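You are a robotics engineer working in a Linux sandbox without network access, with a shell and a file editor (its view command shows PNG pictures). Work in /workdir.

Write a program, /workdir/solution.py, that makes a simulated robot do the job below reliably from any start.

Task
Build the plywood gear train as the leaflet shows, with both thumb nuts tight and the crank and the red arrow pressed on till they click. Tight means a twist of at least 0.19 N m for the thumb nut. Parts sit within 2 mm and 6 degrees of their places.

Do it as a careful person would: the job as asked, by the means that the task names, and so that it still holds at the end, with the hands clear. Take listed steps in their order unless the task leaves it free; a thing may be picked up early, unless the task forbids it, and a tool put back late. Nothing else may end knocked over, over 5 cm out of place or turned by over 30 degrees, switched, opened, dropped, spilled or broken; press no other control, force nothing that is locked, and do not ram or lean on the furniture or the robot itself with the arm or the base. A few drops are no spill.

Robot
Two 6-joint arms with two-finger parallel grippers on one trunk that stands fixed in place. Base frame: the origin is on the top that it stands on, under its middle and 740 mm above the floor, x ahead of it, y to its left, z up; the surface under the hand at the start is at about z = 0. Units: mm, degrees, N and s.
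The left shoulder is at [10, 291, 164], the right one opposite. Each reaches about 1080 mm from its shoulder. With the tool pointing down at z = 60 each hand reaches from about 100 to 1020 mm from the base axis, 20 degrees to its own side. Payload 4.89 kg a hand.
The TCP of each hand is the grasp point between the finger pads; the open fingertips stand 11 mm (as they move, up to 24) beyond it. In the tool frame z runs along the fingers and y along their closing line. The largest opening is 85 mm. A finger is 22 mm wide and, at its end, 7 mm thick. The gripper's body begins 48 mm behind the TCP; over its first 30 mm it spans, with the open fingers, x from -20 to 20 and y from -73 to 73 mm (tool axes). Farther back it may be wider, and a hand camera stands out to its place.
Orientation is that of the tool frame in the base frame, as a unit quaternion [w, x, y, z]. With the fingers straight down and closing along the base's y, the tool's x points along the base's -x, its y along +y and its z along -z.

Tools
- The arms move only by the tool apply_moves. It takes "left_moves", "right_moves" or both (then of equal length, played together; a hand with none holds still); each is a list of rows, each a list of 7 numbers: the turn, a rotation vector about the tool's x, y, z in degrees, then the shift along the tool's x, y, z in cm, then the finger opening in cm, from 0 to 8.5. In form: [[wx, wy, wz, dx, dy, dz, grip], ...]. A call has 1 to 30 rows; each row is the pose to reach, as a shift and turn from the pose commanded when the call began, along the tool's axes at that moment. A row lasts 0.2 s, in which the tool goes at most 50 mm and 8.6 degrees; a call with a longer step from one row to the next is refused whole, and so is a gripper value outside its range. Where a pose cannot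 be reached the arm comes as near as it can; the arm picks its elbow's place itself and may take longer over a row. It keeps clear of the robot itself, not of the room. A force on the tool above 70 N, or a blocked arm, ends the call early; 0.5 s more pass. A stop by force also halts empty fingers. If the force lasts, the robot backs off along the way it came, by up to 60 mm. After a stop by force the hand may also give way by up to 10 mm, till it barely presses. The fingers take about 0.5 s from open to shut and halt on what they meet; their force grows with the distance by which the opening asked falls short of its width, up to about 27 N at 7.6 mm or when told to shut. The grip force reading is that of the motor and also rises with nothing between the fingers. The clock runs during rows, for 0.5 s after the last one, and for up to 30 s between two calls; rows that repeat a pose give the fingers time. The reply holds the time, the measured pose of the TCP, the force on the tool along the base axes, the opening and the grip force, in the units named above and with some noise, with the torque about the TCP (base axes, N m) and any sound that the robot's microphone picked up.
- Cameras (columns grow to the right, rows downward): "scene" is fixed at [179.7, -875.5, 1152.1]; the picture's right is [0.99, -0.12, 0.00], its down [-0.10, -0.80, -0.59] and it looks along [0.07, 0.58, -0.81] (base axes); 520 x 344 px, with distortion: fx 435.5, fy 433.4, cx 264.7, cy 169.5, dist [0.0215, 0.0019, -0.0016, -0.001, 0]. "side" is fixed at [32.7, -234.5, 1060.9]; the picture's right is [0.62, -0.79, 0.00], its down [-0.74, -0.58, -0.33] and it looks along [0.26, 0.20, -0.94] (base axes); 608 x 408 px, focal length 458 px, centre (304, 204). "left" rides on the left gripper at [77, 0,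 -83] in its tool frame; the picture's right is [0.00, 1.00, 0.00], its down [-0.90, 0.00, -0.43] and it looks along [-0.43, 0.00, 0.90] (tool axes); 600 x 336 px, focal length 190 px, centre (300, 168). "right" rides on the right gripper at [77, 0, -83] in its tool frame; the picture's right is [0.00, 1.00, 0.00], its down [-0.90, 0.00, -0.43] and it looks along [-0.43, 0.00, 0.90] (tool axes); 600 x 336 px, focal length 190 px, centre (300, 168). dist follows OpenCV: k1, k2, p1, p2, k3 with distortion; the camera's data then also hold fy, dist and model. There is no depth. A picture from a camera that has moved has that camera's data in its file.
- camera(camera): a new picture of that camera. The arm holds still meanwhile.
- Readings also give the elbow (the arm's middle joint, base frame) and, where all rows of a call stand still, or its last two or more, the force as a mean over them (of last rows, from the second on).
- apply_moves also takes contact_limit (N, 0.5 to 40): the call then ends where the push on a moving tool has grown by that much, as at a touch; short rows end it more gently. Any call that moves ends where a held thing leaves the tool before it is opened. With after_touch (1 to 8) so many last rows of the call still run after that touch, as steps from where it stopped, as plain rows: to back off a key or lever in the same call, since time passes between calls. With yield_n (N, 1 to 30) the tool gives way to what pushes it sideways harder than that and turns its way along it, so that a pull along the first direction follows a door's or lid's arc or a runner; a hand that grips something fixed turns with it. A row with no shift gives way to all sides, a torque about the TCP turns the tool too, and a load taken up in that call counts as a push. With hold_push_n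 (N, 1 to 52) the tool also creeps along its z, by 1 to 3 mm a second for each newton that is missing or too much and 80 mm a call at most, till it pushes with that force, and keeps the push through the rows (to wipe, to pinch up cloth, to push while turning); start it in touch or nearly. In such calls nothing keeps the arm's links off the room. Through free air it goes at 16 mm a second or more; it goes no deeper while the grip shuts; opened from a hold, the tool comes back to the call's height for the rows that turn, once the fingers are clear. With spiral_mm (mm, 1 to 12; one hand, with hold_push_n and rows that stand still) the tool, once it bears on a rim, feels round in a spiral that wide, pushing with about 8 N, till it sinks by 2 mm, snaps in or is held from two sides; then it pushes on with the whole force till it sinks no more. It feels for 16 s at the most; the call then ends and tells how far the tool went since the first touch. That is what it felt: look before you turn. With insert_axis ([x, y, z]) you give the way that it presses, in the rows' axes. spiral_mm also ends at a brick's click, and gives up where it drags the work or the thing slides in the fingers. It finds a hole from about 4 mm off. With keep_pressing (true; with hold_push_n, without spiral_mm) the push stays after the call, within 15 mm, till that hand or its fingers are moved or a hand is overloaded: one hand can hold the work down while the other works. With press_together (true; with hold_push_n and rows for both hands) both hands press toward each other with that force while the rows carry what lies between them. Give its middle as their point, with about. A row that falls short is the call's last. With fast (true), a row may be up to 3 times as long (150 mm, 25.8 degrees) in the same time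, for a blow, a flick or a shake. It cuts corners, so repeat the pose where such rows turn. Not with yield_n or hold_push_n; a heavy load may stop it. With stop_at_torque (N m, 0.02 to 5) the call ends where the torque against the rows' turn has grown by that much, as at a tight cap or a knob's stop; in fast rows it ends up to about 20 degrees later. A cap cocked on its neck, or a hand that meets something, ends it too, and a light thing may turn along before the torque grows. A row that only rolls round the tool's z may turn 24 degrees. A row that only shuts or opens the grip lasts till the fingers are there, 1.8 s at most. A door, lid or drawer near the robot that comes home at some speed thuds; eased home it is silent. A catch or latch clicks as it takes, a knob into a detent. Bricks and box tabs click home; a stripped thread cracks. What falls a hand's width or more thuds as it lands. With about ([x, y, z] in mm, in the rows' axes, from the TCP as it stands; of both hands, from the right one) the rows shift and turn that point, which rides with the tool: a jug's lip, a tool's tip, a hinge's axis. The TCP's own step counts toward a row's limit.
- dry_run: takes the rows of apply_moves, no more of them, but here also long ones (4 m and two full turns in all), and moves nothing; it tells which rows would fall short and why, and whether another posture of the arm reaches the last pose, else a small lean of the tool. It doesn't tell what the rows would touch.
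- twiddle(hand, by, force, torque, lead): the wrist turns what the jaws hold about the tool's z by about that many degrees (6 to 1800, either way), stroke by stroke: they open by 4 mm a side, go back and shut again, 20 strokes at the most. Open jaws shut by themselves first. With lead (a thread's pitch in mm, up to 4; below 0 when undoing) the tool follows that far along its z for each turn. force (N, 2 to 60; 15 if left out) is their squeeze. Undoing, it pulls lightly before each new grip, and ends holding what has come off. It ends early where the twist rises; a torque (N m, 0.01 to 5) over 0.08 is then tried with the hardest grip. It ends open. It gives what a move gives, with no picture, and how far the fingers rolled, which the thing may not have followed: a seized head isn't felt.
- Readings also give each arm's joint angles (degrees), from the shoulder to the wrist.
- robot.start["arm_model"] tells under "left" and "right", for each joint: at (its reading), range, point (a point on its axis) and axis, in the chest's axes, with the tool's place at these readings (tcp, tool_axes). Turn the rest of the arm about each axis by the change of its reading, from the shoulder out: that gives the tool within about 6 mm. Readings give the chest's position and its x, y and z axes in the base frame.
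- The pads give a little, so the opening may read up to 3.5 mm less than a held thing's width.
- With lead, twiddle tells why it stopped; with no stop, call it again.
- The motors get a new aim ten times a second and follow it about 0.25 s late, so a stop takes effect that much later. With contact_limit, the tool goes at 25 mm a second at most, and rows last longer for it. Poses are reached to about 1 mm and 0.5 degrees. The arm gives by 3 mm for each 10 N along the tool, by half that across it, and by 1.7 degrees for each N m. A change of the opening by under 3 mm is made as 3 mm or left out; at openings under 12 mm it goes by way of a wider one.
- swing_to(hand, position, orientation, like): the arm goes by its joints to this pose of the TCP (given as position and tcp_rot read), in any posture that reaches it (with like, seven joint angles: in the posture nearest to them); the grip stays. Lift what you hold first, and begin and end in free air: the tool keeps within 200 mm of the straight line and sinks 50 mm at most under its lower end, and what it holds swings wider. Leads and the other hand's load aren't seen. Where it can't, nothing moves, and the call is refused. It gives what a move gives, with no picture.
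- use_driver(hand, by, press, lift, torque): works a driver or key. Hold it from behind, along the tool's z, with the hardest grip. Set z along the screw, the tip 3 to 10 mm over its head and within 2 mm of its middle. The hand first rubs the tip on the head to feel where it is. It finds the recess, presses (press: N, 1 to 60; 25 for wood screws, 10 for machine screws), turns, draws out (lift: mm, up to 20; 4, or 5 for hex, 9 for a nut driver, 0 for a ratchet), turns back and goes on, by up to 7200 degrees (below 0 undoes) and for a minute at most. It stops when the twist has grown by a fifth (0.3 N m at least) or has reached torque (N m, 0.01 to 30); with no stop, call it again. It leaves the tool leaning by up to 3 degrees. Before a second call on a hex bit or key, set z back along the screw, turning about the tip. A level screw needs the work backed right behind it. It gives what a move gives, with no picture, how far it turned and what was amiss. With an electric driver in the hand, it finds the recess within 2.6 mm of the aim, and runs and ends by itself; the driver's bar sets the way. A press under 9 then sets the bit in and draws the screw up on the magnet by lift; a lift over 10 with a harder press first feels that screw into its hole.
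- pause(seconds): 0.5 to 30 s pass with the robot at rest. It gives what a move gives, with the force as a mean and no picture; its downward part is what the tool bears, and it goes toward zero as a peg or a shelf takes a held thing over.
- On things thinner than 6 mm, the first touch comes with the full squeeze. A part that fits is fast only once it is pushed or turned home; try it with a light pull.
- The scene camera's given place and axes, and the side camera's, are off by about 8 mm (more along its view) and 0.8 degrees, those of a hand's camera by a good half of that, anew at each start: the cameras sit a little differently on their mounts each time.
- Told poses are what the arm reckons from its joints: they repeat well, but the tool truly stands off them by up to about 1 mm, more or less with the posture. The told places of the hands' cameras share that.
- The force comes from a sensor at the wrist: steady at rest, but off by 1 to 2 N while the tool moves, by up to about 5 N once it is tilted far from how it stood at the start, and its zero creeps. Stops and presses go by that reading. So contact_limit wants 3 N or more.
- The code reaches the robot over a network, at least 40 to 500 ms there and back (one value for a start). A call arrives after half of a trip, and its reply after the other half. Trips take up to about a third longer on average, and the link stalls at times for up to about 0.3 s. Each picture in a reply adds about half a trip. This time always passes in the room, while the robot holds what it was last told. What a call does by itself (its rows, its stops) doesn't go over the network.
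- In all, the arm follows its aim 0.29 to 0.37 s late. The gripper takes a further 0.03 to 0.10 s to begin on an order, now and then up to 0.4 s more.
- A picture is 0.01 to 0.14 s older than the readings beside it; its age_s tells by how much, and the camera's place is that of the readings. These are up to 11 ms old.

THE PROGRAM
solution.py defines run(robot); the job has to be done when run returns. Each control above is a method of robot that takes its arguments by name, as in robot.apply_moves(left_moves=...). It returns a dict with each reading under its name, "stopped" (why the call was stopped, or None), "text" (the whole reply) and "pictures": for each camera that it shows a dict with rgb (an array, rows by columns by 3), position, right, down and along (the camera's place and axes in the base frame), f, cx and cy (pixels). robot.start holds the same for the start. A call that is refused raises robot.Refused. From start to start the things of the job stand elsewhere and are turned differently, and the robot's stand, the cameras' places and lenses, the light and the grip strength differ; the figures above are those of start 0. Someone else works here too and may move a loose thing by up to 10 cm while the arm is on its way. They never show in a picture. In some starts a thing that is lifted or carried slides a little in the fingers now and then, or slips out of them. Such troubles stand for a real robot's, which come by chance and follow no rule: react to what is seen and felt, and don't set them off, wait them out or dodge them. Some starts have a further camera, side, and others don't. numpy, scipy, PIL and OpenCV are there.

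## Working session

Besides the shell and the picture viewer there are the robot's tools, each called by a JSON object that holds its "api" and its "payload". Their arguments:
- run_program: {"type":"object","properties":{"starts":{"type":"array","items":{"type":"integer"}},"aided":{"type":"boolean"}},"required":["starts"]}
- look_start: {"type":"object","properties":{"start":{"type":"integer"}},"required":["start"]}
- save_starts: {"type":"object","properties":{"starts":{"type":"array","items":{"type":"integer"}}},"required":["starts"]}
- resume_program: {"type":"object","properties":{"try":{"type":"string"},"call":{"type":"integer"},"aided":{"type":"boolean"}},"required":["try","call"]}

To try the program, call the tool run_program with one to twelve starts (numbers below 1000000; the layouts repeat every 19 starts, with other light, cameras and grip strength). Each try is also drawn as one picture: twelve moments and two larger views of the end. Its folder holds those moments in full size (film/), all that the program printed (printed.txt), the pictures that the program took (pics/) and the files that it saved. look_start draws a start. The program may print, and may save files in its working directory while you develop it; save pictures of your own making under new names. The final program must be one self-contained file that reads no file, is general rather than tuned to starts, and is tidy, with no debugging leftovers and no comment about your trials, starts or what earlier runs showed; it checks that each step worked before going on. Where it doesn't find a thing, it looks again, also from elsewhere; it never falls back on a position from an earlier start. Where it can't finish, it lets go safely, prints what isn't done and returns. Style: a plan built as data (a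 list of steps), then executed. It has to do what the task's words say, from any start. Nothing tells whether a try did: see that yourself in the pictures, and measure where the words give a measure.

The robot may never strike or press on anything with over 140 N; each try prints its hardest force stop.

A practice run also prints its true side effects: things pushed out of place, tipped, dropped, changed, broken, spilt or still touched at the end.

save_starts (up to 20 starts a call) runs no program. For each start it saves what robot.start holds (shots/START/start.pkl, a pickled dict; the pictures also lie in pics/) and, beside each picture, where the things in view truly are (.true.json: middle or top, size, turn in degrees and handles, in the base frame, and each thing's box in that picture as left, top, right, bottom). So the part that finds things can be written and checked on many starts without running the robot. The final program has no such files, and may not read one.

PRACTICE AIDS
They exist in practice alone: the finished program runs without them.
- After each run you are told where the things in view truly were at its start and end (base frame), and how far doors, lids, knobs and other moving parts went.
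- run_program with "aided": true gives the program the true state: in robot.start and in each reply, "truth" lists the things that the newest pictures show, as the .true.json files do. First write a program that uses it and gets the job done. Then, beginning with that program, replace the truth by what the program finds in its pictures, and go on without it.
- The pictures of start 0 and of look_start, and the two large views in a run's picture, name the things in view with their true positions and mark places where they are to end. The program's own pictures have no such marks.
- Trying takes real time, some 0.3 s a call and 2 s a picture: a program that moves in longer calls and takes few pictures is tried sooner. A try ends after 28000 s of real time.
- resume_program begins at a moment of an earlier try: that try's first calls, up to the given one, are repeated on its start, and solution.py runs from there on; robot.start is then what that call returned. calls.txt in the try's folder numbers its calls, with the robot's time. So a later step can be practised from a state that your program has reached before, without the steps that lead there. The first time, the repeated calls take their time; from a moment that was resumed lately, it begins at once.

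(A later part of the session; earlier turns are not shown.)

```bash
cd /workdir && wc -l src/*.py && cat src/a_geometry.py src/b_shapes.py
```

```text
  163 src/a_geometry.py
  350 src/b_shapes.py
  174 src/c_arm.py
  228 src/d_vision.py
  181 src/d_vision2.py
  169 src/e_rig.py
  227 src/f_bench.py
  199 src/g_grasps.py
  316 src/h_skills.py
   39 src/i_plan.py
 2046 total
import contextlib
import functools
import itertools
import math
from dataclasses import dataclass

import cv2
import numpy as np
from scipy.spatial.transform import Rotation

# ----------------------------------------------------------------------------
# Geometry. Lengths are in mm, angles in degrees, poses are 4 x 4 matrices.
# ----------------------------------------------------------------------------

X, Y, Z = np.eye(3)


def unit(v):
    v = np.asarray(v, float)
    return v / (np.linalg.norm(v, axis=-1, keepdims=True) + 1e-12)


def norm(v):
    return float(np.linalg.norm(v))


def wrap(angle, period=360.0):
    return (angle + period / 2) % period - period / 2


def heading(v):
    return math.degrees(math.atan2(v[1], v[0]))


def toward(angle):
    return np.array([math.cos(math.radians(angle)), math.sin(math.radians(angle)), 0.0])


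def between(a, b):
    return math.degrees(math.acos(np.clip(unit(a) @ unit(b), -1, 1)))


def shift(*offset):
    pose = np.eye(4)
    pose[:3, 3] = np.ravel(offset)
    return pose


def turn(vector):
    """The pose turned by a rotation vector."""
    pose = np.eye(4)
    pose[:3, :3] = cv2.Rodrigues(np.radians(np.asarray(vector, float)))[0]
    return pose


def turn_of(pose):
    return Rotation.from_matrix(pose[:3, :3]).as_rotvec(degrees=True)


def about(point, vector):
    return shift(point) @ turn(vector) @ shift(-np.asarray(point))


def nudge(six):
    """A pose from three shifts and a rotation vector."""
    pose = turn(six[3:])
    pose[:3, 3] = six[:3]
    return pose


def flat(x, y, z, yaw):
    return nudge([x, y, z, 0, 0, yaw])


def frame(x, y, z, origin):
    """The rigid pose nearest to these axes."""
    pose = shift(origin)
    left, _, right = np.linalg.svd(np.column_stack([x, y, z]))
    pose[:3, :3] = left @ right
    return pose


def rigid(pose):
    return frame(*pose[:3].T)


def inverse(pose):
    back = np.eye(4)
    back[:3, :3] = pose[:3, :3].T
    back[:3, 3] = -pose[:3, :3].T @ pose[:3, 3]
    return back


def apply(pose, points):
    return np.asarray(points, float) @ pose[:3, :3].T + pose[:3, 3]


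def yaw_of(pose):
    return heading(pose[:3, 0])


def tilt_of(pose):
    return between(pose[:3, 2], Z)


def off_level(pose):
    """The tilt from upright or from upside down."""
    return abs(wrap(tilt_of(pose), 180))


def aligning(a, b):
    """The rotation vector of the shortest turn from direction a to direction b."""
    axis = np.cross(a, b)
    if norm(axis) < 1e-6:
        axis = np.cross(a, X if abs(a[0]) < 0.9 else Y)
    return unit(axis) * between(a, b)


@dataclass
class Solid:
    """A box, or a cylinder along z, given by its middle pose and its half sizes."""
    pose: np.ndarray
    half: np.ndarray
    round: bool = False

    def moved(self, pose):
        return Solid(pose @ self.pose, self.half, self.round)

    def distance(self, points):
        x, y, z = (np.abs(points @ axis - self.pose[:3, 3] @ axis) for axis in self.pose[:3, :3].T)
        beyond = [np.sqrt(x * x + y * y) - self.half[0]] if self.round else [x - self.half[0], y - self.half[1]]
        beyond.append(z - self.half[2])
        outside = np.sqrt(sum(np.maximum(part, 0) ** 2 for part in beyond))
        return outside + np.minimum(functools.reduce(np.maximum, beyond), 0)

    def corners(self, grow):
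        """Points whose hull is the solid, grown a little, in its own frame."""
        ring = [toward(a)[:2] for a in range(0, 360, 30)] if self.round else itertools.product((-1, 1), repeat=2)
        return np.array([(x, y, z) for x, y in ring for z in (-1, 1)]) * (self.half + grow)

    def hides(self, eye, points, grow):
        """Which points lie behind this solid, seen from the eye."""
        origin = (eye - self.pose[:3, 3]) @ self.pose[:3, :3]
        ray = (points - eye) @ self.pose[:3, :3] + 1e-9
        half = self.half + grow
        a, b = (-half - origin) / ray, (half - origin) / ray
        enter, leave = np.minimum(a, b).max(1), np.maximum(a, b).min(1)
        if self.round:
            square = (ray[:, :2] ** 2).sum(1)
            middle = -(ray[:, :2] @ origin[:2]) / square
            chord = middle ** 2 - (origin[:2] @ origin[:2] - half[0] ** 2) / square
            reach = np.where(chord > 0, np.sqrt(np.abs(chord)), -1.0)
            enter, leave = np.maximum(enter, middle - reach), np.minimum(leave, middle + reach)
        return (enter < leave) & (enter < 1) & (leave > 0)


def box(x0, x1, y0, y1, z0, z1):
    low, high = np.array([x0, y0, z0], float), np.array([x1, y1, z1], float)
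    return Solid(shift((low + high) / 2), np.abs(high - low) / 2)


def cylinder(radius, z0, z1, x=0.0, y=0.0):
    return Solid(shift(x, y, (z0 + z1) / 2), np.array([radius, radius, (z1 - z0) / 2], float), True)


# ----------------------------------------------------------------------------
# The kit. A part's frame lies on its underside, on its axis; the base's x runs
# away from the end that its white arrow points to.
# ----------------------------------------------------------------------------

PLATE_TOP = 20.0
WASHER_TOP = 21.8
BRIDGE_SEAT = 56.0
NUT_SEAT = 62.0
SHOULDER = 79.8
SQUARE_TOP = 90.8
BOARD_TOP = 16.0
CRADLE_TOP = 25.0
AXLES = (-63.9, -21.3, 21.3, 63.9)
AXLE_TOPS = (46.0, 62.0, 62.0, 58.5)
POSTS = (-111.9, 111.9)
POST_TOP = 74.0
PAINTS = {      # log(red / green) and log(blue / green) of a pale and a deep shade, and the spread round them
    "red": ((0.62, -0.1), (1.3, -0.2), 0.22), "blue": ((-0.3, 0.3), (-0.6, 0.6), 0.2),
    "yellow": ((0.08, -0.7), (0.27, -1.3), 0.22), "brass": ((-0.03, -0.47), (0.22, -1.1), 0.23),
    "green": ((-0.38, -0.33), (-0.55, -0.5), 0.12), "brown": ((0.28, -0.25), (0.42, -0.48), 0.11),
    "wood": ((0.01, -0.15), (0.16, -0.32), 0.1), "black": ((-0.04, -0.02), (0.03, 0), 0.15),
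    "white": ((0, 0), (0.05, -0.08), 0.1), "grey": ((0, 0), (0.01, -0.01), 0.09),
    "paper": ((0.02, -0.04), (0.2, -0.3), 0.14), "mat": ((-0.18, -0.08), (-0.31, -0.14), 0.09),
}


def circle(radius, x=0.0, y=0.0, corners=24):
    angle = np.arange(corners) * 2 * np.pi / corners
    return np.column_stack([x + radius * np.cos(angle), y + radius * np.sin(angle)])


def oblong(hx, hy, corner=0.0):
    return np.array([(sx * (hx - corner), sy * (hy - corner)) + corner * toward(start + a)[:2]
                     for sx, sy, start in ((1, 1, 0), (-1, 1, 90), (-1, -1, 180), (1, -1, 270))
                     for a in ((0, 30, 60, 90) if corner else (0,))])


def cog(teeth, flank, phase):
    """A wheel's outline; the flank lists (radius, half width) from a tooth's root to its tip."""
    tooth = [(r, -w) for r, w in flank] + flank[::-1]
    return np.array([r * toward(phase + k * 360 / teeth + math.degrees(math.asin(w / r)))[:2]
                     for k in range(teeth) for r, w in tooth])


SMALL_WHEEL = cog(10, [(11.4, 2.2), (15.0, 2.2), (17.5, 0.65)], 0)
BIG_WHEEL = cog(18, [(23.3, 2.65), (27.0, 2.15), (29.45, 0.68)], 10)


def cosines(eyes, points, normals):
    """How squarely each eye looks at each point's face."""
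    squares = (eyes ** 2).sum(1)[:, None] - 2 * eyes @ points.T + (points ** 2).sum(1)
    return (eyes @ normals.T - (points * normals).sum(1)) / np.sqrt(squares + 1e-6)


class Shape:
    """What a camera can see of a thing: sharp edges, round walls, painted spots, and its bulk."""

    def __init__(self, spacing=2.0):
        self.spacing = spacing
        self.edges = np.zeros((0, 13))
        self.walls = np.zeros((0, 5))
        self.spots = {}
        self.solids = []

    def line(self, a, b, face, other):
        """An edge, seen where one of the two faces that meet at it is."""
        a, b = np.asarray(a, float), np.asarray(b, float)
        count = max(1, round(norm(b - a) / self.spacing))
        rows = [np.r_[a + (b - a) * (k + 0.5) / count, unit(b - a), face, other, norm(b - a) / count]
                for k in range(count)]
        self.edges = np.vstack([self.edges, rows])

    def rim(self, outline, z, face=Z, walled=False, closed=True):
        corners = np.column_stack([outline, np.full(len(outline), z)])
        for a, b in zip(corners, np.roll(corners, -1, 0) if closed else corners[1:]):
            self.line(a, b, face, np.cross(unit(b - a), Z) if walled else face)

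    def wall(self, radius, z0, z1, x=0.0, y=0.0):
        """A round wall, whose outline depends on the eye."""
        count = max(2, round((z1 - z0) / self.spacing))
        rows = [(x, y, z0 + (z1 - z0) * (k + 0.5) / count, radius, (z1 - z0) / count) for k in range(count)]
        self.walls = np.vstack([self.walls, rows])

    def paint(self, colour, points, normals, area):
        rows = np.column_stack([points, np.broadcast_to(normals, np.shape(points)),
                                np.full(len(points), area / len(points))])
        self.spots[colour] = np.vstack([self.spots.get(colour, np.zeros((0, 7))), rows])

    def paint_ring(self, colour, inner, outer, z, face=Z, y=0.0):
        k = np.arange(24)
        radius = np.sqrt(inner ** 2 + (outer ** 2 - inner ** 2) * (k + 0.5) / len(k))
        points = np.column_stack([radius * np.cos(2.4 * k), y + radius * np.sin(2.4 * k), np.full(len(k), z)])
        self.paint(colour, points, face, np.pi * (outer ** 2 - inner ** 2))

    def paint_wall(self, colour, radius, z0, z1, y=0.0):
        k = np.arange(24)
        normals = np.column_stack([np.cos(2.4 * k), np.sin(2.4 * k), np.zeros(len(k))])
        points = normals * radius + np.outer(z0 + (z1 - z0) * (k + 0.5) / len(k), Z) + y * Y
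        self.paint(colour, points, normals, 2 * np.pi * radius * (z1 - z0))

    def paint_patch(self, colour, xs, ys, z, face=Z):
        points = [(x, y, z) for x in np.linspace(*xs) for y in np.linspace(*ys)]
        self.paint(colour, np.array(points), face, (xs[1] - xs[0]) * (ys[1] - ys[0]))

    def drum(self, colour, radius, height, hole):
        self.wall(radius, 0, height)
        self.paint_wall(colour, radius, 0, height)
        self.solids.append(cylinder(radius, 0, height))
        for z, face in ((0, -Z), (height, Z)):
            self.rim(circle(radius), z, face, walled=True)
            self.rim(hole, z, face)
            self.paint_ring(colour, norm(hole[0]), radius, z, face)

    def wheel(self, colour, outline, z0, covered=3.5):
        radii = np.hypot(*outline.T)
        self.solids.append(cylinder(radii.max(), z0, z0 + 6))
        for z, face, inner in ((z0, -Z, 3.5), (z0 + 6, Z, covered)):
            self.rim(outline, z, face)
            self.paint_ring(colour, inner, radii.min() + 1.5, z, face)

    def shaft(self, shoulder, foot):
        top = shoulder + 11
        self.wall(7, foot, shoulder - 1.4)
        self.paint_wall("wood", 7, foot, shoulder)
        self.rim(circle(7, corners=16), shoulder - 1.4, walled=True)
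        self.rim(oblong(3.1, 3.95), top)
        for sx, sy in itertools.product((-1, 1), repeat=2):
            self.line((4 * sx, 3.95 * sy, shoulder), (4 * sx, 3.95 * sy, top - 1), sx * X, sy * Y)
        self.solids += [cylinder(7, foot, shoulder - 1), box(-4, 4, -4, 4, shoulder - 1, top - 0.5)]

    def outline(self, eyes, step=1):
        """For each eye in the shape's frame: edge points, their directions and their seen lengths."""
        edges = self.edges[::step]
        points, along = (np.broadcast_to(edges[:, k:k + 3], (len(eyes), len(edges), 3)) for k in (0, 3))
        facing = np.maximum(*(cosines(eyes, edges[:, :3], edges[:, k:k + 3]) for k in (6, 9)))
        parts = [(points, along, (facing > 0.12) * edges[:, 12] * step)]
        offset = eyes[:, None, :2] - self.walls[:, :2]
        radius, far = self.walls[:, 3], np.linalg.norm(offset, axis=2) + 1e-6
        for side in (-1, 1):
            angle = np.arctan2(offset[..., 1], offset[..., 0]) + side * np.arccos(np.minimum(1, radius / far))
            points = self.walls[:, :3] + radius[:, None] * np.stack([np.cos(angle), np.sin(angle), 0 * angle], 2)
            parts.append((points, np.broadcast_to(Z, points.shape), (far > 2 * radius) * self.walls[:, 4]))
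        return [np.concatenate(column, 1) for column in zip(*parts)]

    def hull(self):
        """Points on the outside of the bulk."""
        points = []
        for solid in self.solids:
            hx, hy, hz = solid.half
            ring = circle(hx, corners=16) if solid.round else [
                (x, y) for x in np.linspace(-hx, hx, 2 + int(hx / 6)) for y in (-hy, hy)]
            levels = np.linspace(-hz, hz, 2 + int(hz / 8))
            points.append(apply(solid.pose, [(x, y, z) for x, y in ring for z in levels]))
        return np.vstack(points)


def ring_shape(colour, radius, height):
    shape = Shape()
    shape.drum(colour, radius, height, circle(3.55, corners=10))
    return shape


def nut_shape():
    """A disc that stands on a collar."""
    shape = Shape()
    shape.wall(12.6, 3.2, 11.3)
    shape.paint_wall("brass", 12.6, 2.5, 12)
    shape.rim(circle(7.2, corners=16), 0, -Z, walled=True)
    for z, edge, face in ((0, 3.2, -Z), (12, 11.3, Z)):
        shape.rim(circle(12.6), edge, face, walled=True)
        shape.rim(circle(3.7, corners=10), z, face)
        shape.paint_ring("brass", 3.7, 12.6, z, face)
    shape.solids += [cylinder(12.6, 2.5, 12), cylinder(7.2, 0, 2.5)]
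    return shape


def shaft_gear_shape(colour, outline, shoulder):
    shape = Shape(2.5)
    shape.wheel(colour, outline, 0, covered=7.5)
    shape.rim(circle(3.2, corners=10), 0, -Z)
    shape.shaft(shoulder, 6)
    return shape


def square_shape():
    """The end of a shaft, from its shoulder up."""
    shape = Shape(1.2)
    shape.shaft(0, -8)
    return shape


def double_gear_shape():
    shape = Shape(3.0)
    shape.wheel("wood", BIG_WHEEL, 0, covered=17)
    shape.wheel("yellow", SMALL_WHEEL, 9)
    shape.spots["yellow"] = shape.spots["yellow"][shape.spots["yellow"][:, 5] > 0]
    shape.rim(circle(3.1, corners=10), 0, -Z)
    shape.rim(circle(3.1, corners=10), 15)
    return shape


def pointer_shape(colour, outline):
    """A hub with a square hole and a flat arm that points along -y."""
    shape = Shape()
    shape.drum(colour, 11, 12, oblong(4, 4))
    shape.edges = shape.edges[(shape.edges[:, 2] > 0) | (shape.edges[:, 1] > outline[0][1] + 0.5)]
    for z, face in ((0, -Z), (6, Z)):
        shape.rim(np.array(outline, float), z, face, walled=True, closed=False)
        shape.paint_patch(colour, (-3, 3, 2), (-27, -12, 5), z, face)
    return shape


def arrow_shape():
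    shape = pointer_shape("red", [(-4, -10.2), (-4, -20), (-8, -20), (0, -33.2), (8, -20), (4, -20), (4, -10.2)])
    shape.solids += [box(-4, 4, -29, -10, 0, 6), box(-7, 7, -23, -20, 0, 6), box(-1, 1, -33, -29, 0, 6)]
    return shape


def crank_shape():
    shape = pointer_shape("brown", [(-6, -9.2), (-6, -24.6), (-7, -28), (-5, -33), (0, -35),
                                    (5, -33), (7, -28), (6, -24.6), (6, -9.2)])
    shape.wall(6, 6, 21, y=-28)
    shape.rim(circle(6, y=-28, corners=14), 21, walled=True)
    shape.paint_ring("brown", 0, 6, 22, y=-28)
    shape.paint_wall("brown", 6, 6, 22, y=-28)
    shape.solids += [box(-6, 6, -34, -10, 0, 6), cylinder(6, 6, 21.5, y=-28)]
    return shape


def bridge_shape():
    shape = Shape(3.5)
    bosses = (POSTS[0], AXLES[0], AXLES[3], POSTS[1])
    side = [POSTS[0] * X + 14 * toward(a) for a in np.linspace(180, 308, 9)]
    for x in bosses[1:3]:
        side += [x * X + 14 * toward(a) for a in np.linspace(232, 308, 6)]
    side += [POSTS[1] * X + 14 * toward(a) for a in np.linspace(232, 360, 9)[:-1]]
    outline = np.vstack([side, -np.array(side)])[:, :2]
    for z, face in ((0, -Z), (6, Z)):
        shape.rim(outline, z, face)
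        shape.paint_patch("wood", (-120, 120, 17), (-9, 9, 2), z, face)
        for x in AXLES + POSTS:
            shape.rim(circle(7.3 if x in bosses[1:3] else 3.2, x, corners=10), z, face)
    shape.solids += [box(-126, 126, -11, 11, 0, 6)] + [cylinder(14, 0, 6, x) for x in bosses]
    return shape


def base_shape():
    shape = Shape(4.0)
    shape.rim(oblong(133, 45, 8), PLATE_TOP)
    shape.solids.append(box(-133, 133, -45, 45, 0, PLATE_TOP))
    shape.paint_patch("brown", (-126, 126, 12), (-24, 38, 4), PLATE_TOP)
    shape.paint_patch("white", (-78, -46, 5), (-36, -34, 2), PLATE_TOP)
    shape.spacing = 2.5
    shape.rim(np.array([(-85.3, -35), (-71.3, -41.5), (-71.3, -37.5), (-43.8, -37.5),
                        (-43.8, -32.5), (-71.3, -32.5), (-71.3, -28.5)]), PLATE_TOP)
    for x in AXLES:
        shape.rim(circle(6.95, x, corners=16), WASHER_TOP)
    shape.spacing = 4.0
    for x, top in zip(AXLES + POSTS, AXLE_TOPS + (POST_TOP, POST_TOP)):
        shape.wall(2.9, WASHER_TOP + 2, top - 2, x)
        shape.solids.append(cylinder(3, PLATE_TOP, top, x))
    return shape


def board_shape(hx, hy, cradle=False):
    shape = Shape(8.0)
    shape.rim(oblong(hx, hy, 6), BOARD_TOP)
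    shape.paint_patch("grey", (8 - hx, hx - 8, 8), (8 - hy, hy - 8, 6), BOARD_TOP)
    shape.solids.append(box(-hx, hx, -hy, hy, 0, BOARD_TOP))
    if cradle:
        shape.solids += [box(x - 4, x + 4, 45, 79, BOARD_TOP, CRADLE_TOP + 4) for x in (-39, 39)]
    return shape


def leaflet_shape():
    """The sheet leans back along y from its lower edge, on a stand."""
    shape = Shape(10.0)
    lean = shift(0, 0, 5) @ turn([60.2, 0, 0])
    corners = apply(lean, [(-210, 0, 0), (210, 0, 0), (210, 297, 0), (-210, 297, 0)])
    for a, b in zip(corners, np.roll(corners, -1, 0)):
        shape.line(a, b, lean[:3, 2], lean[:3, 2])
    spots = [(x, y, 0) for x in np.linspace(-200, 200, 12) for y in (8, 30, 100)]
    shape.paint("paper", apply(lean, spots), Z, 400 * 50)
    around = [(x, -10, 0) for x in np.linspace(-200, 200, 12)]
    around += [(x, y, 0) for x in (-250, -235, -220, 220, 235, 250) for y in (5, 15)]
    shape.paint("mat", np.array(around), Z, 400 * 50)
    shape.solids += [box(-210, 210, 0, 297, -4, 0).moved(lean), box(-150, 150, 70, 193, 0, 130)]
    return shape


@dataclass(eq=False)
class Kind:
    """A kind of thing: its shape, its symmetry and where the fingers take it."""
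    name: str
    shape: Shape
    period: float = 360.0       # it looks the same after this turn about z; 0 if it is round
    reversible: bool = False    # it is the same upside down
    width: float = 0.0          # across the grip
    zone: tuple = (0.0, 0.0)    # the heights at which the pads may bear
    closings: tuple = tuple(range(0, 360, 15))
    yaws: tuple = ()            # of a thing that only ever stands upright, from and to

    def __post_init__(self):
        self.hull = self.shape.hull()
        self.height = self.hull[:, 2].max()
        self.middle = (self.hull.min(0) + self.hull.max(0)) / 2
        self.radius = np.linalg.norm(self.hull - self.middle, axis=1).max()
        self.colour = next(colour for colour in PAINTS if colour in self.shape.spots)
        spots = self.shape.spots[self.colour]
        self.patch = spots[:, :3]
        self.patch_height = np.average(spots[:, 2], weights=spots[:, 6] * (0.3 + spots[:, 5]).clip(0))
        self.patch_size = 0.55 * math.sqrt(spots[:, 6] @ (0.15 + 0.85 * spots[:, 5]).clip(0))
        flips = [np.eye(4), about(self.height / 2 * Z, 180 * X)][:1 + self.reversible]
        self.twins = np.array([turn(spin * Z) @ flip for flip in flips for spin in np.arange(0, 360, self.period or 15)])


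@dataclass(eq=False)
class Thing:
    """A thing on the table."""
    kind: Kind
    pose: np.ndarray

    @property
    def middle(self):
        return apply(self.pose, self.kind.middle)

    def solids(self):
        return [solid.moved(self.pose) for solid in self.kind.shape.solids]


BASE = Kind("base", base_shape(), yaws=(0, 360))
LEAFLET = Kind("leaflet", leaflet_shape(), yaws=(-115, -65))
GEAR_BOARD = Kind("gear board", board_shape(125, 90), 180, yaws=(0, 180))
BRIDGE_BOARD = Kind("bridge board", board_shape(135, 90, cradle=True), 180, yaws=(0, 180))
SHORT_SPACER = Kind("short spacer", ring_shape("green", 10, 9), 0, True, 20, (0, 9))
TALL_SPACER = Kind("tall spacer", ring_shape("white", 10, 18), 0, True, 20, (0, 18))
SLEEVE = Kind("pillar sleeve", ring_shape("black", 9, 36), 0, True, 18, (0, 36))
NUT = Kind("thumb nut", nut_shape(), 0, False, 25.4, (3, 11.5))
PINION = Kind("drive pinion", shaft_gear_shape("yellow", SMALL_WHEEL, 58), 180, False, 14, (8, 56))
OUTPUT_GEAR = Kind("output gear", shaft_gear_shape("blue", BIG_WHEEL, 40), 180, False, 14, (8, 38))
DOUBLE_GEAR = Kind("double gear", double_gear_shape(), 180, False, 33.7, (9, 15), tuple(range(18, 360, 36)))
BRIDGE = Kind("bridge plate", bridge_shape(), 180, True, 22.2, (0, 6), (90, 270))
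CRANK = Kind("crank", crank_shape(), 360, False, 22, (0, 12))
ARROW = Kind("arrow", arrow_shape(), 360, False, 22, (0, 12))
SQUARE = Kind("square", square_shape())
TOOTH = {PINION: 36, OUTPUT_GEAR: 20}       # the turn from tooth to tooth of the gears that end in a square
GEARS = (PINION, DOUBLE_GEAR, OUTPUT_GEAR)
```

```bash
cd /workdir && cat src/c_arm.py src/e_rig.py
```

```text
# ----------------------------------------------------------------------------
# The arms: their kinematics and their bulk.
# ----------------------------------------------------------------------------

UPPER_ARM, FOREARM, ARM_OFFSET, WRIST_LINK, TOOL_LENGTH = 425.0, 392.0, 134.0, 100.0, 242.0
CAMERA_MOUNT = frame(Y, (-0.9026, 0, -0.4305), (-0.4305, 0, 0.9026), (77, 0, -83))
OPEN = 85.0
CAUTION = 5.0       # kept between a hand and its own arm; it grows where the robot stops a hand short
HAND_BULK = np.array([(0, -69, -50, 35), (0, 69, -50, 35), (0, -44, 2, 34), (0, 44, 2, 34),
                      (88, 0, -102, 35), (-21, 0, -99, 64)], float)     # as the robot reckons it against itself


def tip_reach(opening):
    """How far the fingertips stand beyond the TCP; they swing on a link as they shut."""
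    return math.sqrt(57.5 ** 2 - (opening / 2 - 5.7) ** 2) - 33.35


def pointing_down(position, camera_side, lean=0.0):
    """A tool pose with its camera toward that heading; a positive lean puts the fingers under it."""
    return shift(position) @ turn(camera_side * Z) @ turn((180 - lean) * Y) @ turn(180 * Z)


def finger_solids(opening):
    tip, y = tip_reach(opening), opening / 2
    solids = [box(-20, 20, -40, 40, -110, -48)]
    for s in (-1, 1):
        solids += [box(-11, 11, s * y, s * (y + 9), tip - 44, tip),
                   box(-18, 18, s * (y - 1), s * (y + 32), tip - 90, tip - 40)]
    return solids


def hand_balls(opening):
    """Balls (x, y, z, radius) in the tool's frame that cover the gripper and its camera."""
    tip, y = tip_reach(opening), opening / 2
    balls = [(x, s * (y + out), tip - back, 0) for s in (-1, 1) for x in (-11, -4, 4, 11)
             for back, out in ((0, 0), (0, 7), (6, 0), (9, 8.5), (18, 0), (18, 9), (28, 9))]
    for s in (-1, 1):
        balls += [(x, s * (y + out), tip - 50, 13) for x in (-8, 8) for out in (8, 24)]
        balls += [(0, s * (y + 20), tip - 72, 25), (0, s * 52, -78, 27), (0, s * 16, -68, 25)]
    balls += [(0, 0, -115, 50), (0, 0, -160, 46), (-42, 0, -104, 34), (80, 0, -101, 30), (55, 0, -122, 22)]
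    return np.array(balls, float)


def placed(poses, balls):
    """The balls in each of the poses."""
    centres = balls[:, :3] @ poses[:, :3, :3].transpose(0, 2, 1) + poses[:, None, :3, 3]
    return np.concatenate([centres, np.broadcast_to(balls[:, 3:], centres.shape[:2] + (1,))], 2)


def ball_gaps(a, b):
    """For each pose, the least gap between two sets of balls."""
    apart = np.sqrt(sum((a[:, :, None, k] - b[:, None, :, k]) ** 2 for k in range(3)))
    return (apart - a[:, :, None, 3] - b[:, None, :, 3]).min((1, 2))


def solid_gaps(balls, solids, table=True):
    """For each pose, the least gap between its balls and the table or the solids."""
    gaps = (balls[..., 2] - balls[..., 3]).min(1) if table else np.full(len(balls), np.inf)
    centres, radii = np.ascontiguousarray(balls[..., :3]), balls[..., 3]
    low = np.array([(centres[..., k] - radii).min() for k in range(3)]) - 20
    high = np.array([(centres[..., k] + radii).max() for k in range(3)]) + 20
    for solid in solids:
        extent = np.abs(solid.pose[:3, :3]) @ solid.half
        if (solid.pose[:3, 3] + extent > low).all() and (solid.pose[:3, 3] - extent < high).all():
            gaps = np.minimum(gaps, (solid.distance(centres) - radii).min(1))
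    return gaps


class Arm:
    """One arm. The sums are those of the right arm; the left one is its mirror image."""

    def __init__(self, name, start):
        model = start["arm_model"][name]
        self.name = name
        self.side = 1 if name == "left" else -1
        self.mirror = np.array([1.0, -self.side, 1.0])
        self.root = np.array(model["point"][0]) + start["chest position"]
        self.limits = np.delete(np.array(model["range"]), 2, 0) + (3, -3)
        self.home = pointing_down((330, self.root[1] + 80 * self.side, 260), 180 + 20 * self.side)
        self.front = np.array([330.0, 250 * self.side, 0])
        self.mount = CAMERA_MOUNT
        self.cast = np.zeros(2)
        self.load, self.hold, self.origin = None, np.eye(4), None
        self.caution = CAUTION
        self.read(start)
        self.aim, self.grip = self.pose, min(OPEN, self.opening)

    def read(self, reply):
        w, x, y, z = reply[self.name + "_tcp_rot"]
        self.pose = shift(reply[self.name + "_position"])
        self.pose[:3, :3] = Rotation.from_quat([x, y, z, w]).as_matrix()
        self.opening = reply[self.name + "_width"]
        self.squeeze = reply[self.name + "_finger_force"]
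        self.force = np.array(reply[self.name + "_force"])

    @property
    def facing(self):
        """The heading of the side of the hand that has the camera."""
        return heading(self.pose[:3, 0])

    def _plane(self, wrists):
        """The arm's swing, and the directions along and across its plane."""
        away = (wrists - self.root) * self.mirror
        far = np.maximum(np.hypot(away[:, 0], away[:, 1]), ARM_OFFSET)
        swing = np.arctan2(away[:, 1], away[:, 0]) - np.arcsin(ARM_OFFSET / far)
        ahead = np.column_stack([np.cos(swing), np.sin(swing), 0 * swing])
        return swing, ahead, np.cross(Z, ahead)

    def wrist_coordinates(self, poses):
        """The wrist's place, its link's slope and its last two joints, for each tool pose."""
        wrists = poses[:, :3, 3] - TOOL_LENGTH * poses[:, :3, 2]
        _, ahead, across = self._plane(wrists)
        x, z = poses[:, :3, 0] * self.mirror, poses[:, :3, 2] * self.mirror
        link = unit(np.cross(z, across))
        angles = [np.arctan2((link * ahead).sum(1), link[:, 2]), np.arccos((z * across).sum(1).clip(-1, 1)),
                  np.arctan2((np.cross(x, link) * z).sum(1), -(link * x).sum(1))]
        return np.column_stack([wrists, *np.degrees(angles)])

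    def poses_at(self, coordinates):
        _, ahead, across = self._plane(coordinates[:, :3])
        slope, bend, roll = np.radians(coordinates[:, 3:]).T[..., None]
        link = ahead * np.sin(slope) + Z * np.cos(slope)
        z = across * np.cos(bend) + np.cross(across, link) * np.sin(bend)
        x = -link * np.cos(roll) - np.cross(z, link) * np.sin(roll)
        x, z = x * self.mirror, z * self.mirror
        poses = np.tile(np.eye(4), (len(x), 1, 1))
        poses[:, :3] = np.stack([x, np.cross(z, x), z, coordinates[:, :3] + TOOL_LENGTH * z], 2)
        return poses

    def posture(self, poses):
        """Joint angles, whether they can be had, and balls that cover the links, for each pose."""
        coordinates = self.wrist_coordinates(poses)
        swing, ahead, across = self._plane(coordinates[:, :3])
        slope = np.radians(coordinates[:, 3:4])
        link = ahead * np.sin(slope) + Z * np.cos(slope)
        wrist = (coordinates[:, :3] - self.root) * self.mirror
        end = wrist - WRIST_LINK * link - ARM_OFFSET * across
        out, up = (end * ahead).sum(1), end[:, 2]
        cosine = (out ** 2 + up ** 2 - UPPER_ARM ** 2 - FOREARM ** 2) / (2 * UPPER_ARM * FOREARM)
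        bend = np.arccos(cosine.clip(-1, 1))
        lift = np.arctan2(out, up) - np.arctan2(FOREARM * np.sin(bend), UPPER_ARM + FOREARM * np.cos(bend))
        joints = np.column_stack([np.degrees([swing, lift, bend, lift + bend - slope[:, 0] + np.pi / 2]).T,
                                  coordinates[:, 4:]])
        possible = ((joints >= self.limits[:, 0]) & (joints <= self.limits[:, 1])).all(1)
        possible &= (np.abs(joints[:, 2] - 89) < 69) & (np.abs(joints[:, 4] - 90) < 38) & (out > 30)
        possible &= (joints[:, 1] > -49.5) | (np.abs(joints[:, 0] + 60.5) > 24.5)      # the elbow and the mast
        elbow = UPPER_ARM * (ahead * np.sin(lift)[:, None] + Z * np.cos(lift)[:, None])
        z = poses[:, :3, 2] * self.mirror
        balls = [(0 * end - Z * down, radius) for down, radius in ((150, 78), (105, 68), (55, 63), (0, 63))]
        balls += [(across * y, 63) for y in (50, 100, 150)]
        balls += [(across * 138 + elbow * k, 53) for k in np.linspace(0.14, 1, 8)]
        balls += [(elbow + across * y, 60) for y in (80, 20)]
        balls += [(elbow + (end - elbow) * k + across * 7, 42) for k in np.linspace(0.15, 1, 8)]
        balls += [(end + across * y, 44) for y in (-10, 65, 130)]
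        balls += [(wrist - link * 50, 42), (wrist, 46), (wrist - z * 20, 44), (wrist + z * 45, 42)]
        return joints, possible, np.stack([np.column_stack([centre * self.mirror + self.root,
                                                            np.full(len(end), radius)])
                                           for centre, radius in balls], 1)

    def balls(self):
        """The whole arm as it stands."""
        pose = self.pose[None]
        return np.concatenate([self.posture(pose)[2], placed(pose, hand_balls(self.opening)[::-1][:27])], 1)

    def reaches(self, poses, load, other, solids):
        """Which poses the arm can take while it keeps clear of itself and the other arm, and its links of the solids."""
        _, possible, links = self.posture(poses)
        hand = placed(poses, np.vstack([HAND_BULK, load[::5] + (0, 0, 0, 15)]))
        return (possible & (ball_gaps(hand, links[:, :15]) > self.caution)
                & (ball_gaps(links[:, 26:], links[:, :13]) > 30)
                & (ball_gaps(np.concatenate([links[:, 9:], hand], 1), other) > 20)
                & (solid_gaps(links[:, 15:], solids) > 15))


# ----------------------------------------------------------------------------
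# Moving the arms among the known things.
# ----------------------------------------------------------------------------

CRUISE = 125.0      # on longer ways, all of the hand and its load stays above this
NO_LOAD = np.zeros((0, 4))
MAST = [box(-110, 75, -48, 48, 0, 110), box(-300, 25, -25, 25, 100, 1000)]


class Trouble(Exception):
    """Something did not go as planned."""


def straight(start, goal, step=4.0):
    """Poses on the straight way from one pose to another, without the first."""
    way, twist = goal[:3, 3] - start[:3, 3], turn_of(inverse(start) @ goal)
    count = max(1, math.ceil(max(norm(way) / step, norm(twist) / 2.5)))
    return np.array([shift(way * k / count) @ start @ turn(twist * k / count) for k in range(1, count + 1)])


def spaced(start, poses, stride):
    """As few of the poses as make rows of at most that stride."""
    rows, last, previous = [], start, None
    for pose in poses:
        step = inverse(last) @ pose
        if previous is not None and (norm(step[:3, 3]) > stride or norm(turn_of(step)) > 8.2):
            rows.append(previous)
            last = previous
        previous = pose
    return rows + [previous]


class Rig:
    """The robot, and what is known of the table."""

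    def __init__(self, robot):
        self.robot = robot
        self.arms = [Arm(name, robot.start) for name in ("left", "right")]
        self.things = []
        self.walls = []
        self.snaps = 0

    def other(self, arm):
        return self.arms[arm is self.arms[0]]

    def solids(self, *but):
        feet = [cylinder(70, 0, 235, *arm.root[:2]) for arm in self.arms]
        return MAST + feet + self.walls + [solid for thing in self.things if thing not in but for solid in thing.solids()]

    def call(self, control, **arguments):
        try:
            reply = getattr(self.robot, control)(**arguments)
        except self.robot.Refused as refusal:
            raise Trouble(f"the robot refused a move: {refusal}")
        self.snaps += any(sound in str(reply.get("heard")) for sound in ("snap", "click"))
        for arm in self.arms:
            arm.read(reply)
            if arm.load and arm.opening < arm.load.kind.width - 6:
                part, arm.load, arm.aim = arm.load, None, arm.pose
                part.pose = shift(*arm.pose[:2, 3], 0)
                raise Trouble(f"the {part.kind.name} slipped out of the fingers")
        return reply

    def play(self, arm, poses, **options):
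        """One row for each pose. Rows count from the arm's last aim, which its readings only scatter round."""
        for first in range(0, len(poses), 30):
            goals = np.array(poses[first:first + 30])
            rows = [[*map(float, turn_of(step)), *map(float, step[:3, 3] / 10), arm.grip / 10]
                    for step in inverse(arm.aim) @ goals]
            reply = self.call("apply_moves", **{arm.name + "_moves": rows}, **options)
            aim = goals[-1]
            if reply["stopped"]:
                line = np.vstack([straight(a, b, 0.1) for a, b in zip([arm.aim, *goals], goals)])
                aim = line[np.linalg.norm(line[:, :3, 3] - arm.pose[:3, 3], axis=1).argmin()]
            miss = inverse(aim) @ arm.pose
            lost = "hold_push_n" in options or norm(miss[:3, 3]) > 2.5 or norm(turn_of(miss)) > 2
            trust = 1 if lost else 0.4 if options else 0.15
            arm.aim = rigid(aim @ nudge(trust * np.r_[miss[:3, 3], turn_of(miss)]))
            arm.caution += 4 * ("robot's body" in reply["text"])
            if reply["stopped"]:
                break
        return reply

    def follow(self, arm, poses, stride=44.0):
        """Moves through free air. Returns whether the hand got to the last pose."""
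        reply = self.play(arm, spaced(arm.aim, poses, stride))
        if reply["stopped"]:
            raise Trouble(f"the {arm.name} hand met something on its way")
        miss = inverse(arm.pose) @ poses[-1]
        return norm(miss[:3, 3]) < 8 and norm(turn_of(miss)) < 3

    def glide(self, arm, goal, stride=25.0):
        if not self.follow(arm, straight(arm.aim, goal), stride):
            raise Trouble(f"the {arm.name} hand did not arrive")

    def feel(self, arm, goal, limit, via=None):
        """Goes slowly toward the goal. Returns whether it met something on the way."""
        corners = [arm.aim, goal] if via is None else [arm.aim, via, goal]
        poses = np.vstack([straight(a, b, 3.2) for a, b in zip(corners, corners[1:])])
        return bool(self.play(arm, poses, contact_limit=limit)["stopped"])

    def set_grip(self, arm, opening):
        arm.grip = float(np.clip(opening, 0, OPEN))
        self.play(arm, [arm.aim])

    def gaps(self, arm, poses, opening, solids, load=NO_LOAD):
        """For each pose, the room around the hand and its load; below zero where the arm can't take it."""
        gaps = solid_gaps(placed(poses, np.vstack([hand_balls(opening), load])), solids)
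        return np.where(arm.reaches(poses, load, self.other(arm).balls(), solids), gaps, -1000.0)

    def routes(self, arm, goal, load):
        """Ways to the goal, the shortest first: straight; up, over and down; by the arm's front, turning there."""
        ends = np.array([arm.pose, goal])
        start, end = arm.wrist_coordinates(ends)
        hanging = np.vstack([hand_balls(arm.opening)[:56], load])[:, :3]
        lowest = min(apply(pose, hanging)[:, 2].min() for pose in ends)
        cruise = CRUISE + TOOL_LENGTH + np.linalg.norm(hanging, axis=1)[hanging[:, 2] > 0].max()
        if lowest > CRUISE or norm(goal[:2, 3] - arm.pose[:2, 3]) < 90:
            yield self.sweep(arm, [start, end], False)
        for detour, rise, curved in itertools.product((False, True), (0, 60, 130, 210), (False, True)):
            height = max(start[2], end[2], cruise) + rise
            above = [np.r_[place[:2], height, place[3:]] for place in (start, end)]
            turning = [np.r_[arm.front[:2], place[2:]] for place in above if detour]
            yield self.sweep(arm, [start, above[0], *turning, above[1], end], curved)

    @staticmethod
    def sweep(arm, corners, curved):
        """Tool poses along wrist coordinates; a curved way keeps its distance from the arm's foot."""
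        way = []
        for a, b in zip(corners, corners[1:]):
            share = np.linspace(0, 1, 2 + int(norm(b[:3] - a[:3]) / 11 + np.abs(b[3:] - a[3:]).sum() / 2))[1:, None]
            leg = a + (b - a) * share
            if curved:
                p, q = (complex(*(place[:2] - arm.root[:2])) for place in (a, b))
                arc = p * (q / p) ** share[:, 0]
                leg[:, :2] = arm.root[:2] + np.column_stack([arc.real, arc.imag])
            way.append(leg)
        return arm.poses_at(np.vstack(way))

    def route(self, arm, goal):
        """A clear way to the goal, or None."""
        load = np.pad(apply(arm.hold, arm.load.kind.hull), ((0, 0), (0, 1))) if arm.load else NO_LOAD
        solids = self.solids(arm.load)
        here, there = self.gaps(arm, np.array([arm.pose, goal]), arm.opening, solids, load)
        if there < 0:
            return None
        for way in self.routes(arm, goal, load):
            gaps = self.gaps(arm, way, arm.opening, solids, load)
            gone, left = (np.linalg.norm(way[:, :3, 3] - pose[:3, 3], axis=1) for pose in (arm.pose, goal))
            needed = np.minimum(15, np.minimum(np.where(gone < 130, here, 15), np.where(left < 130, there, 15)) - 1)
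            if (gaps >= needed).all() and gaps[-1] >= 0:
                return way
        return None

    def go(self, arm, goal):
        """Travels to the goal if there is a clear way. Returns whether the hand got there."""
        for _ in range(3):
            way = self.route(arm, goal)
            if way is None:
                break
            if self.follow(arm, way):
                return True
        return False

    def travel(self, arm, goal):
        if not self.go(arm, goal):
            raise Trouble(f"there is no clear way for the {arm.name} hand")
```

```bash
cd /workdir && cat src/g_grasps.py
```

```text
# ----------------------------------------------------------------------------
# Choosing a grasp that serves both where a part lies and where it is to go.
# ----------------------------------------------------------------------------

APPROACH = 90.0     # a hand stops this far before a part, to look
SPARE = 1.4         # the least room for the fingertips
GOOD_GRASP = 1.1    # a part with no grasp of this worth is first set down elsewhere
RELEASE = 10.0      # the fingers open by this much to let go


@functools.cache
def grasps(kind):
    """Tool poses in the kind's frame in which the pads bear on it, how well they do, and a number
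    that those of one direction share. They are sorted by that number, the best first."""
    tip, (low, high) = tip_reach(kind.width), kind.zone
    axis = np.outer(np.linspace(low, high, 60), Z)
    levels = [(low + high) / 2] if high - low < 20 else np.arange(low + 10, high - 5, 10)
    tools, worth, groups = [], [], []
    for pitch, level, depth, aside in itertools.product(range(-180, 180, 10), levels,
                                                        (1, 2, 3, 4.5, 6, 9, 13), range(-9, 10, 3)):
        tool = pointing_down(level * Z, 90, pitch) @ shift(aside, 0, depth - tip)
        x, _, z = apply(inverse(tool), axis).T
        bearing = ((np.abs(x) < 10.2) & (z < tip - 1.2) & (z > tip - 36)).mean() * (high - low)
        if bearing > 2.5:
            tools.append(tool)
            worth.append(min(bearing, 22) / min(high - low, 22) + depth / 100 - abs(aside) / 40)
            groups.append(pitch)
    found = []
    for closing in kind.closings:
        turned = turn(closing * Z) @ np.array(tools)
        free = solid_gaps(placed(turned, hand_balls(kind.width + 4)), kind.shape.solids, table=False) > 0.9
        found.append((turned[free], np.array(worth)[free], np.array(groups)[free] + 360 * closing))
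    tools, worth, groups = map(np.concatenate, zip(*found))
    order = np.lexsort((-worth, groups))
    return tools[order], worth[order], groups[order]


def settling_turns(kind, tilt):
    """Turns with that tilt from which the kind falls upright when it is let go."""
    volumes = [solid.half.prod() for solid in kind.shape.solids]
    hull = kind.hull - np.average([solid.pose[:3, 3] for solid in kind.shape.solids], 0, volumes)
    turns = []
    for way in range(0, 360 if tilt else 1, 45):
        heights = [-apply(turn(angle * toward(way)), hull)[:, 2].min() for angle in (tilt + 5, tilt + 6)]
        if not tilt or heights[1] > heights[0]:
            turns += [turn(yaw * Z) @ turn(tilt * toward(way)) for yaw in range(0, 360, 30 if tilt else 15)]
    turns += [pose @ turn(180 * X) for pose in turns if kind.reversible]
    return np.reshape(turns, (-1, 4, 4))[:, :3, :3]


def lean_of(tools):
    return np.degrees(np.arccos(np.clip(-tools[..., 2, 2], -1, 1)))


def backed(tools, distance, upward=False):
    """The tool poses drawn back: straight up, or between that and their own axes."""
    tools = tools.copy()
    tools[..., :3, 3] += distance * (Z if upward else unit(Z - tools[..., :3, 2]))
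    return tools


@dataclass
class Move:
    """A way to take a part and a pose to bring it to."""
    arm: Arm
    grasp: np.ndarray
    opening: float
    goal: np.ndarray
    worth: float


class Planner(Bench):
    """Works out how to take parts, and where to set them down between two grasps."""

    def room(self, arm, tools, shut, opening, solids, own=(), upward=False):
        """How much room the hand has on its way to each pose and as it shuts there; 0 if too little."""
        room = np.where(lean_of(tools) < 72, 6.0, 0)
        stages = [(0, shut, solids)] + [(back, opening, [*solids, *own]) for back in (0, APPROACH, 6, 16, 30, 55)]
        for back, width, obstacles in stages:
            left = np.flatnonzero(room)
            if len(left):
                poses = backed(tools[left], back, upward)
                gaps = (self.gaps(arm, poses, width, obstacles) if width == opening and back in (0, APPROACH, 30)
                        else solid_gaps(placed(poses, hand_balls(width)), obstacles))
                room[left] = np.where(gaps < SPARE, 0, np.minimum(room[left], gaps + 2.5 * (back == 0)))
        return room

    def picks(self, arm, part, opening):
        """Grasps by which the arm can take the part as it lies, and their worth."""
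        grasp, worth, groups = grasps(part.kind)
        tools = part.pose @ grasp
        tips = tools[:, 2, 3] + tools[:, 2, 2] * tip_reach(part.kind.width)
        tips -= np.abs(tools[:, 2, :2]) @ (11, part.kind.width / 2 + 7)
        keep = np.flatnonzero((lean_of(tools) < 72) & (tips > self.floor_under(part) + SPARE))
        rank = np.arange(len(keep)) - np.searchsorted(groups[keep], groups[keep])
        keep = keep[np.isin(rank, (0, 1, 3, 7))]
        solids = near(self.solids(part), part.middle, 450)
        room = self.room(arm, tools[keep], part.kind.width, opening, solids, part.solids(), self.on_base(part))
        keep, room = keep[room > 0], room[room > 0]
        return grasp[keep], worth[keep] - (lean_of(tools[keep]) / 60) ** 2 + room / 10

    def floor_under(self, part):
        return Search([], self.others(part)).floor(None, part.middle[None])[0]

    def on_base(self, part):
        return self.base.solids()[0].distance(part.middle * (1, 1, 0)) < 0

    def best_pair(self, arm, part, opening, picks, goals, worth):
        """The best of the picks and goals that go together, given the worth of each pair; or None."""
        solids, best = self.solids(part), None
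        order = np.argsort(-worth, axis=None)[:min(3000, np.isfinite(worth).sum())]
        for first in range(0, len(order), 300):
            i, j = np.unravel_index(order[first:first + 300], worth.shape)
            if best and worth[i[0], j[0]] + 0.6 < best.worth + 0.15:
                break
            room = self.room(arm, goals[j] @ picks[i], part.kind.width, part.kind.width + RELEASE, solids, upward=True)
            total = np.where(room > 0, worth[i, j] + room / 10, -np.inf)
            k = total.argmax()
            if room[k] and (not best or total[k] > best.worth):
                best = Move(arm, picks[i[k]], opening, goals[j[k]], total[k])
        return best

    def direct_move(self, arm, part, seat):
        """The best way to bring the part to its seat in one grasp, or None."""
        goals = seat @ part.kind.twins
        for opening in (part.kind.width + 16, part.kind.width + 8):
            picks, worth = self.picks(arm, part, opening)
            if len(picks):
                tools = goals[None, :, :3, :3] @ picks[:, None, :3, :3]
                lean, askew = lean_of(tools), np.abs(tools[..., 1] @ seat[:3, 0])
                worth = np.where(lean < 46, worth[:, None] - (lean / 50) ** 2 - 0.4 * askew, -np.inf)
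                move = self.best_pair(arm, part, opening, picks, goals, worth)
                if move:
                    return move
        return None

    def free_spots(self, arm, part):
        """Level places with room for the part, the handiest first."""
        grid = np.dstack(np.meshgrid(np.arange(200.0, 480, 15), arm.side * np.arange(60.0, 520, 15), 0.0)).reshape(-1, 3)
        search = Search([], self.others(part))
        reach = part.kind.radius
        floors = search.floor(part.kind, grid[:, None] + np.column_stack([circle(reach + 12), np.zeros(24)]))
        grid[:, 2] = floors[:, 0]
        standing = [solid for solid in self.solids(part) if solid.pose[2, 3] + solid.half[2] > BOARD_TOP + 0.1
                    or solid.half[0] < 100]
        room = np.min([solid.distance(grid + 8 * Z) for solid in standing], 0) - reach
        cost = np.linalg.norm((grid - arm.front - 30 * X)[:, :2], axis=1) / 10 - np.minimum(room, 60)
        cost[(np.ptp(floors, axis=1) > 0) | (room < 18)] = np.inf
        spots = []
        for k in np.argsort(cost)[:np.isfinite(cost).sum()]:
            if len(spots) < 5 and all(norm(grid[k] - spot) > 50 for spot in spots):
                spots.append(grid[k])
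        return spots

    def setting_down(self, arm, part, turn_sets):
        """For each set of turns in order: the best way to set the part down in the open in one of them."""
        kind, search, spots = part.kind, Search([], self.others(part)), self.free_spots(arm, part)
        options = [(opening, *self.picks(arm, part, opening)) for opening in (kind.width + 16, kind.width + 8)]
        for turns in turn_sets:
            for (opening, picks, worth), spot in itertools.product(options, spots if len(turns) else ()):
                tools = turns[None] @ picks[:, None, :3, :3]
                lean, rolled = lean_of(tools), np.abs(tools[..., 2, 1])
                pairs = np.where((lean < 66) & (rolled < 0.4), worth[:, None] - (lean / 60) ** 2, -np.inf)
                move = self.best_pair(arm, part, opening, picks, search.resting(kind, turns, kind.middle, spot[:2]), pairs)
                if move:
                    yield move
                    break

    def righting_move(self, arm, part):
        """A way to set the part down upright, or so nearly that it settles upright; or None."""
        return next(self.setting_down(arm, part, (settling_turns(part.kind, tilt) for tilt in (0, 15, 30, 45, 60, 68))), None)

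    def clearing_move(self, arm, part):
        """A way to set the part down in the open as it lies, but turned so that it can be righted; or None."""
        turns = (rotations([[0, 0, yaw]]) @ part.pose[:3, :3] for yaw in range(0, 360, 30))
        lying = part.pose
        for move in list(self.setting_down(arm, part, turns)):
            part.pose = move.goal
            helps = self.righting_move(arm, part)
            part.pose = lying
            if helps:
                return move
        return None

    def choose_move(self, part, seat):
        """The best way to bring the part to its seat, or else to a place from where it can be."""
        arm = self.nearest_arm(part.middle)
        direct = self.direct_move(arm, part, seat) or self.direct_move(self.other(arm), part, seat)
        if direct and direct.worth > GOOD_GRASP:
            return direct, True
        interim = self.righting_move(arm, part) or self.righting_move(self.other(arm), part)
        if direct and not (interim and interim.worth > direct.worth):
            return direct, True
        interim = interim or self.clearing_move(arm, part)
        if not interim:
            raise Trouble(f"neither hand can take the {part.kind.name} where it lies")
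        return interim, False
```

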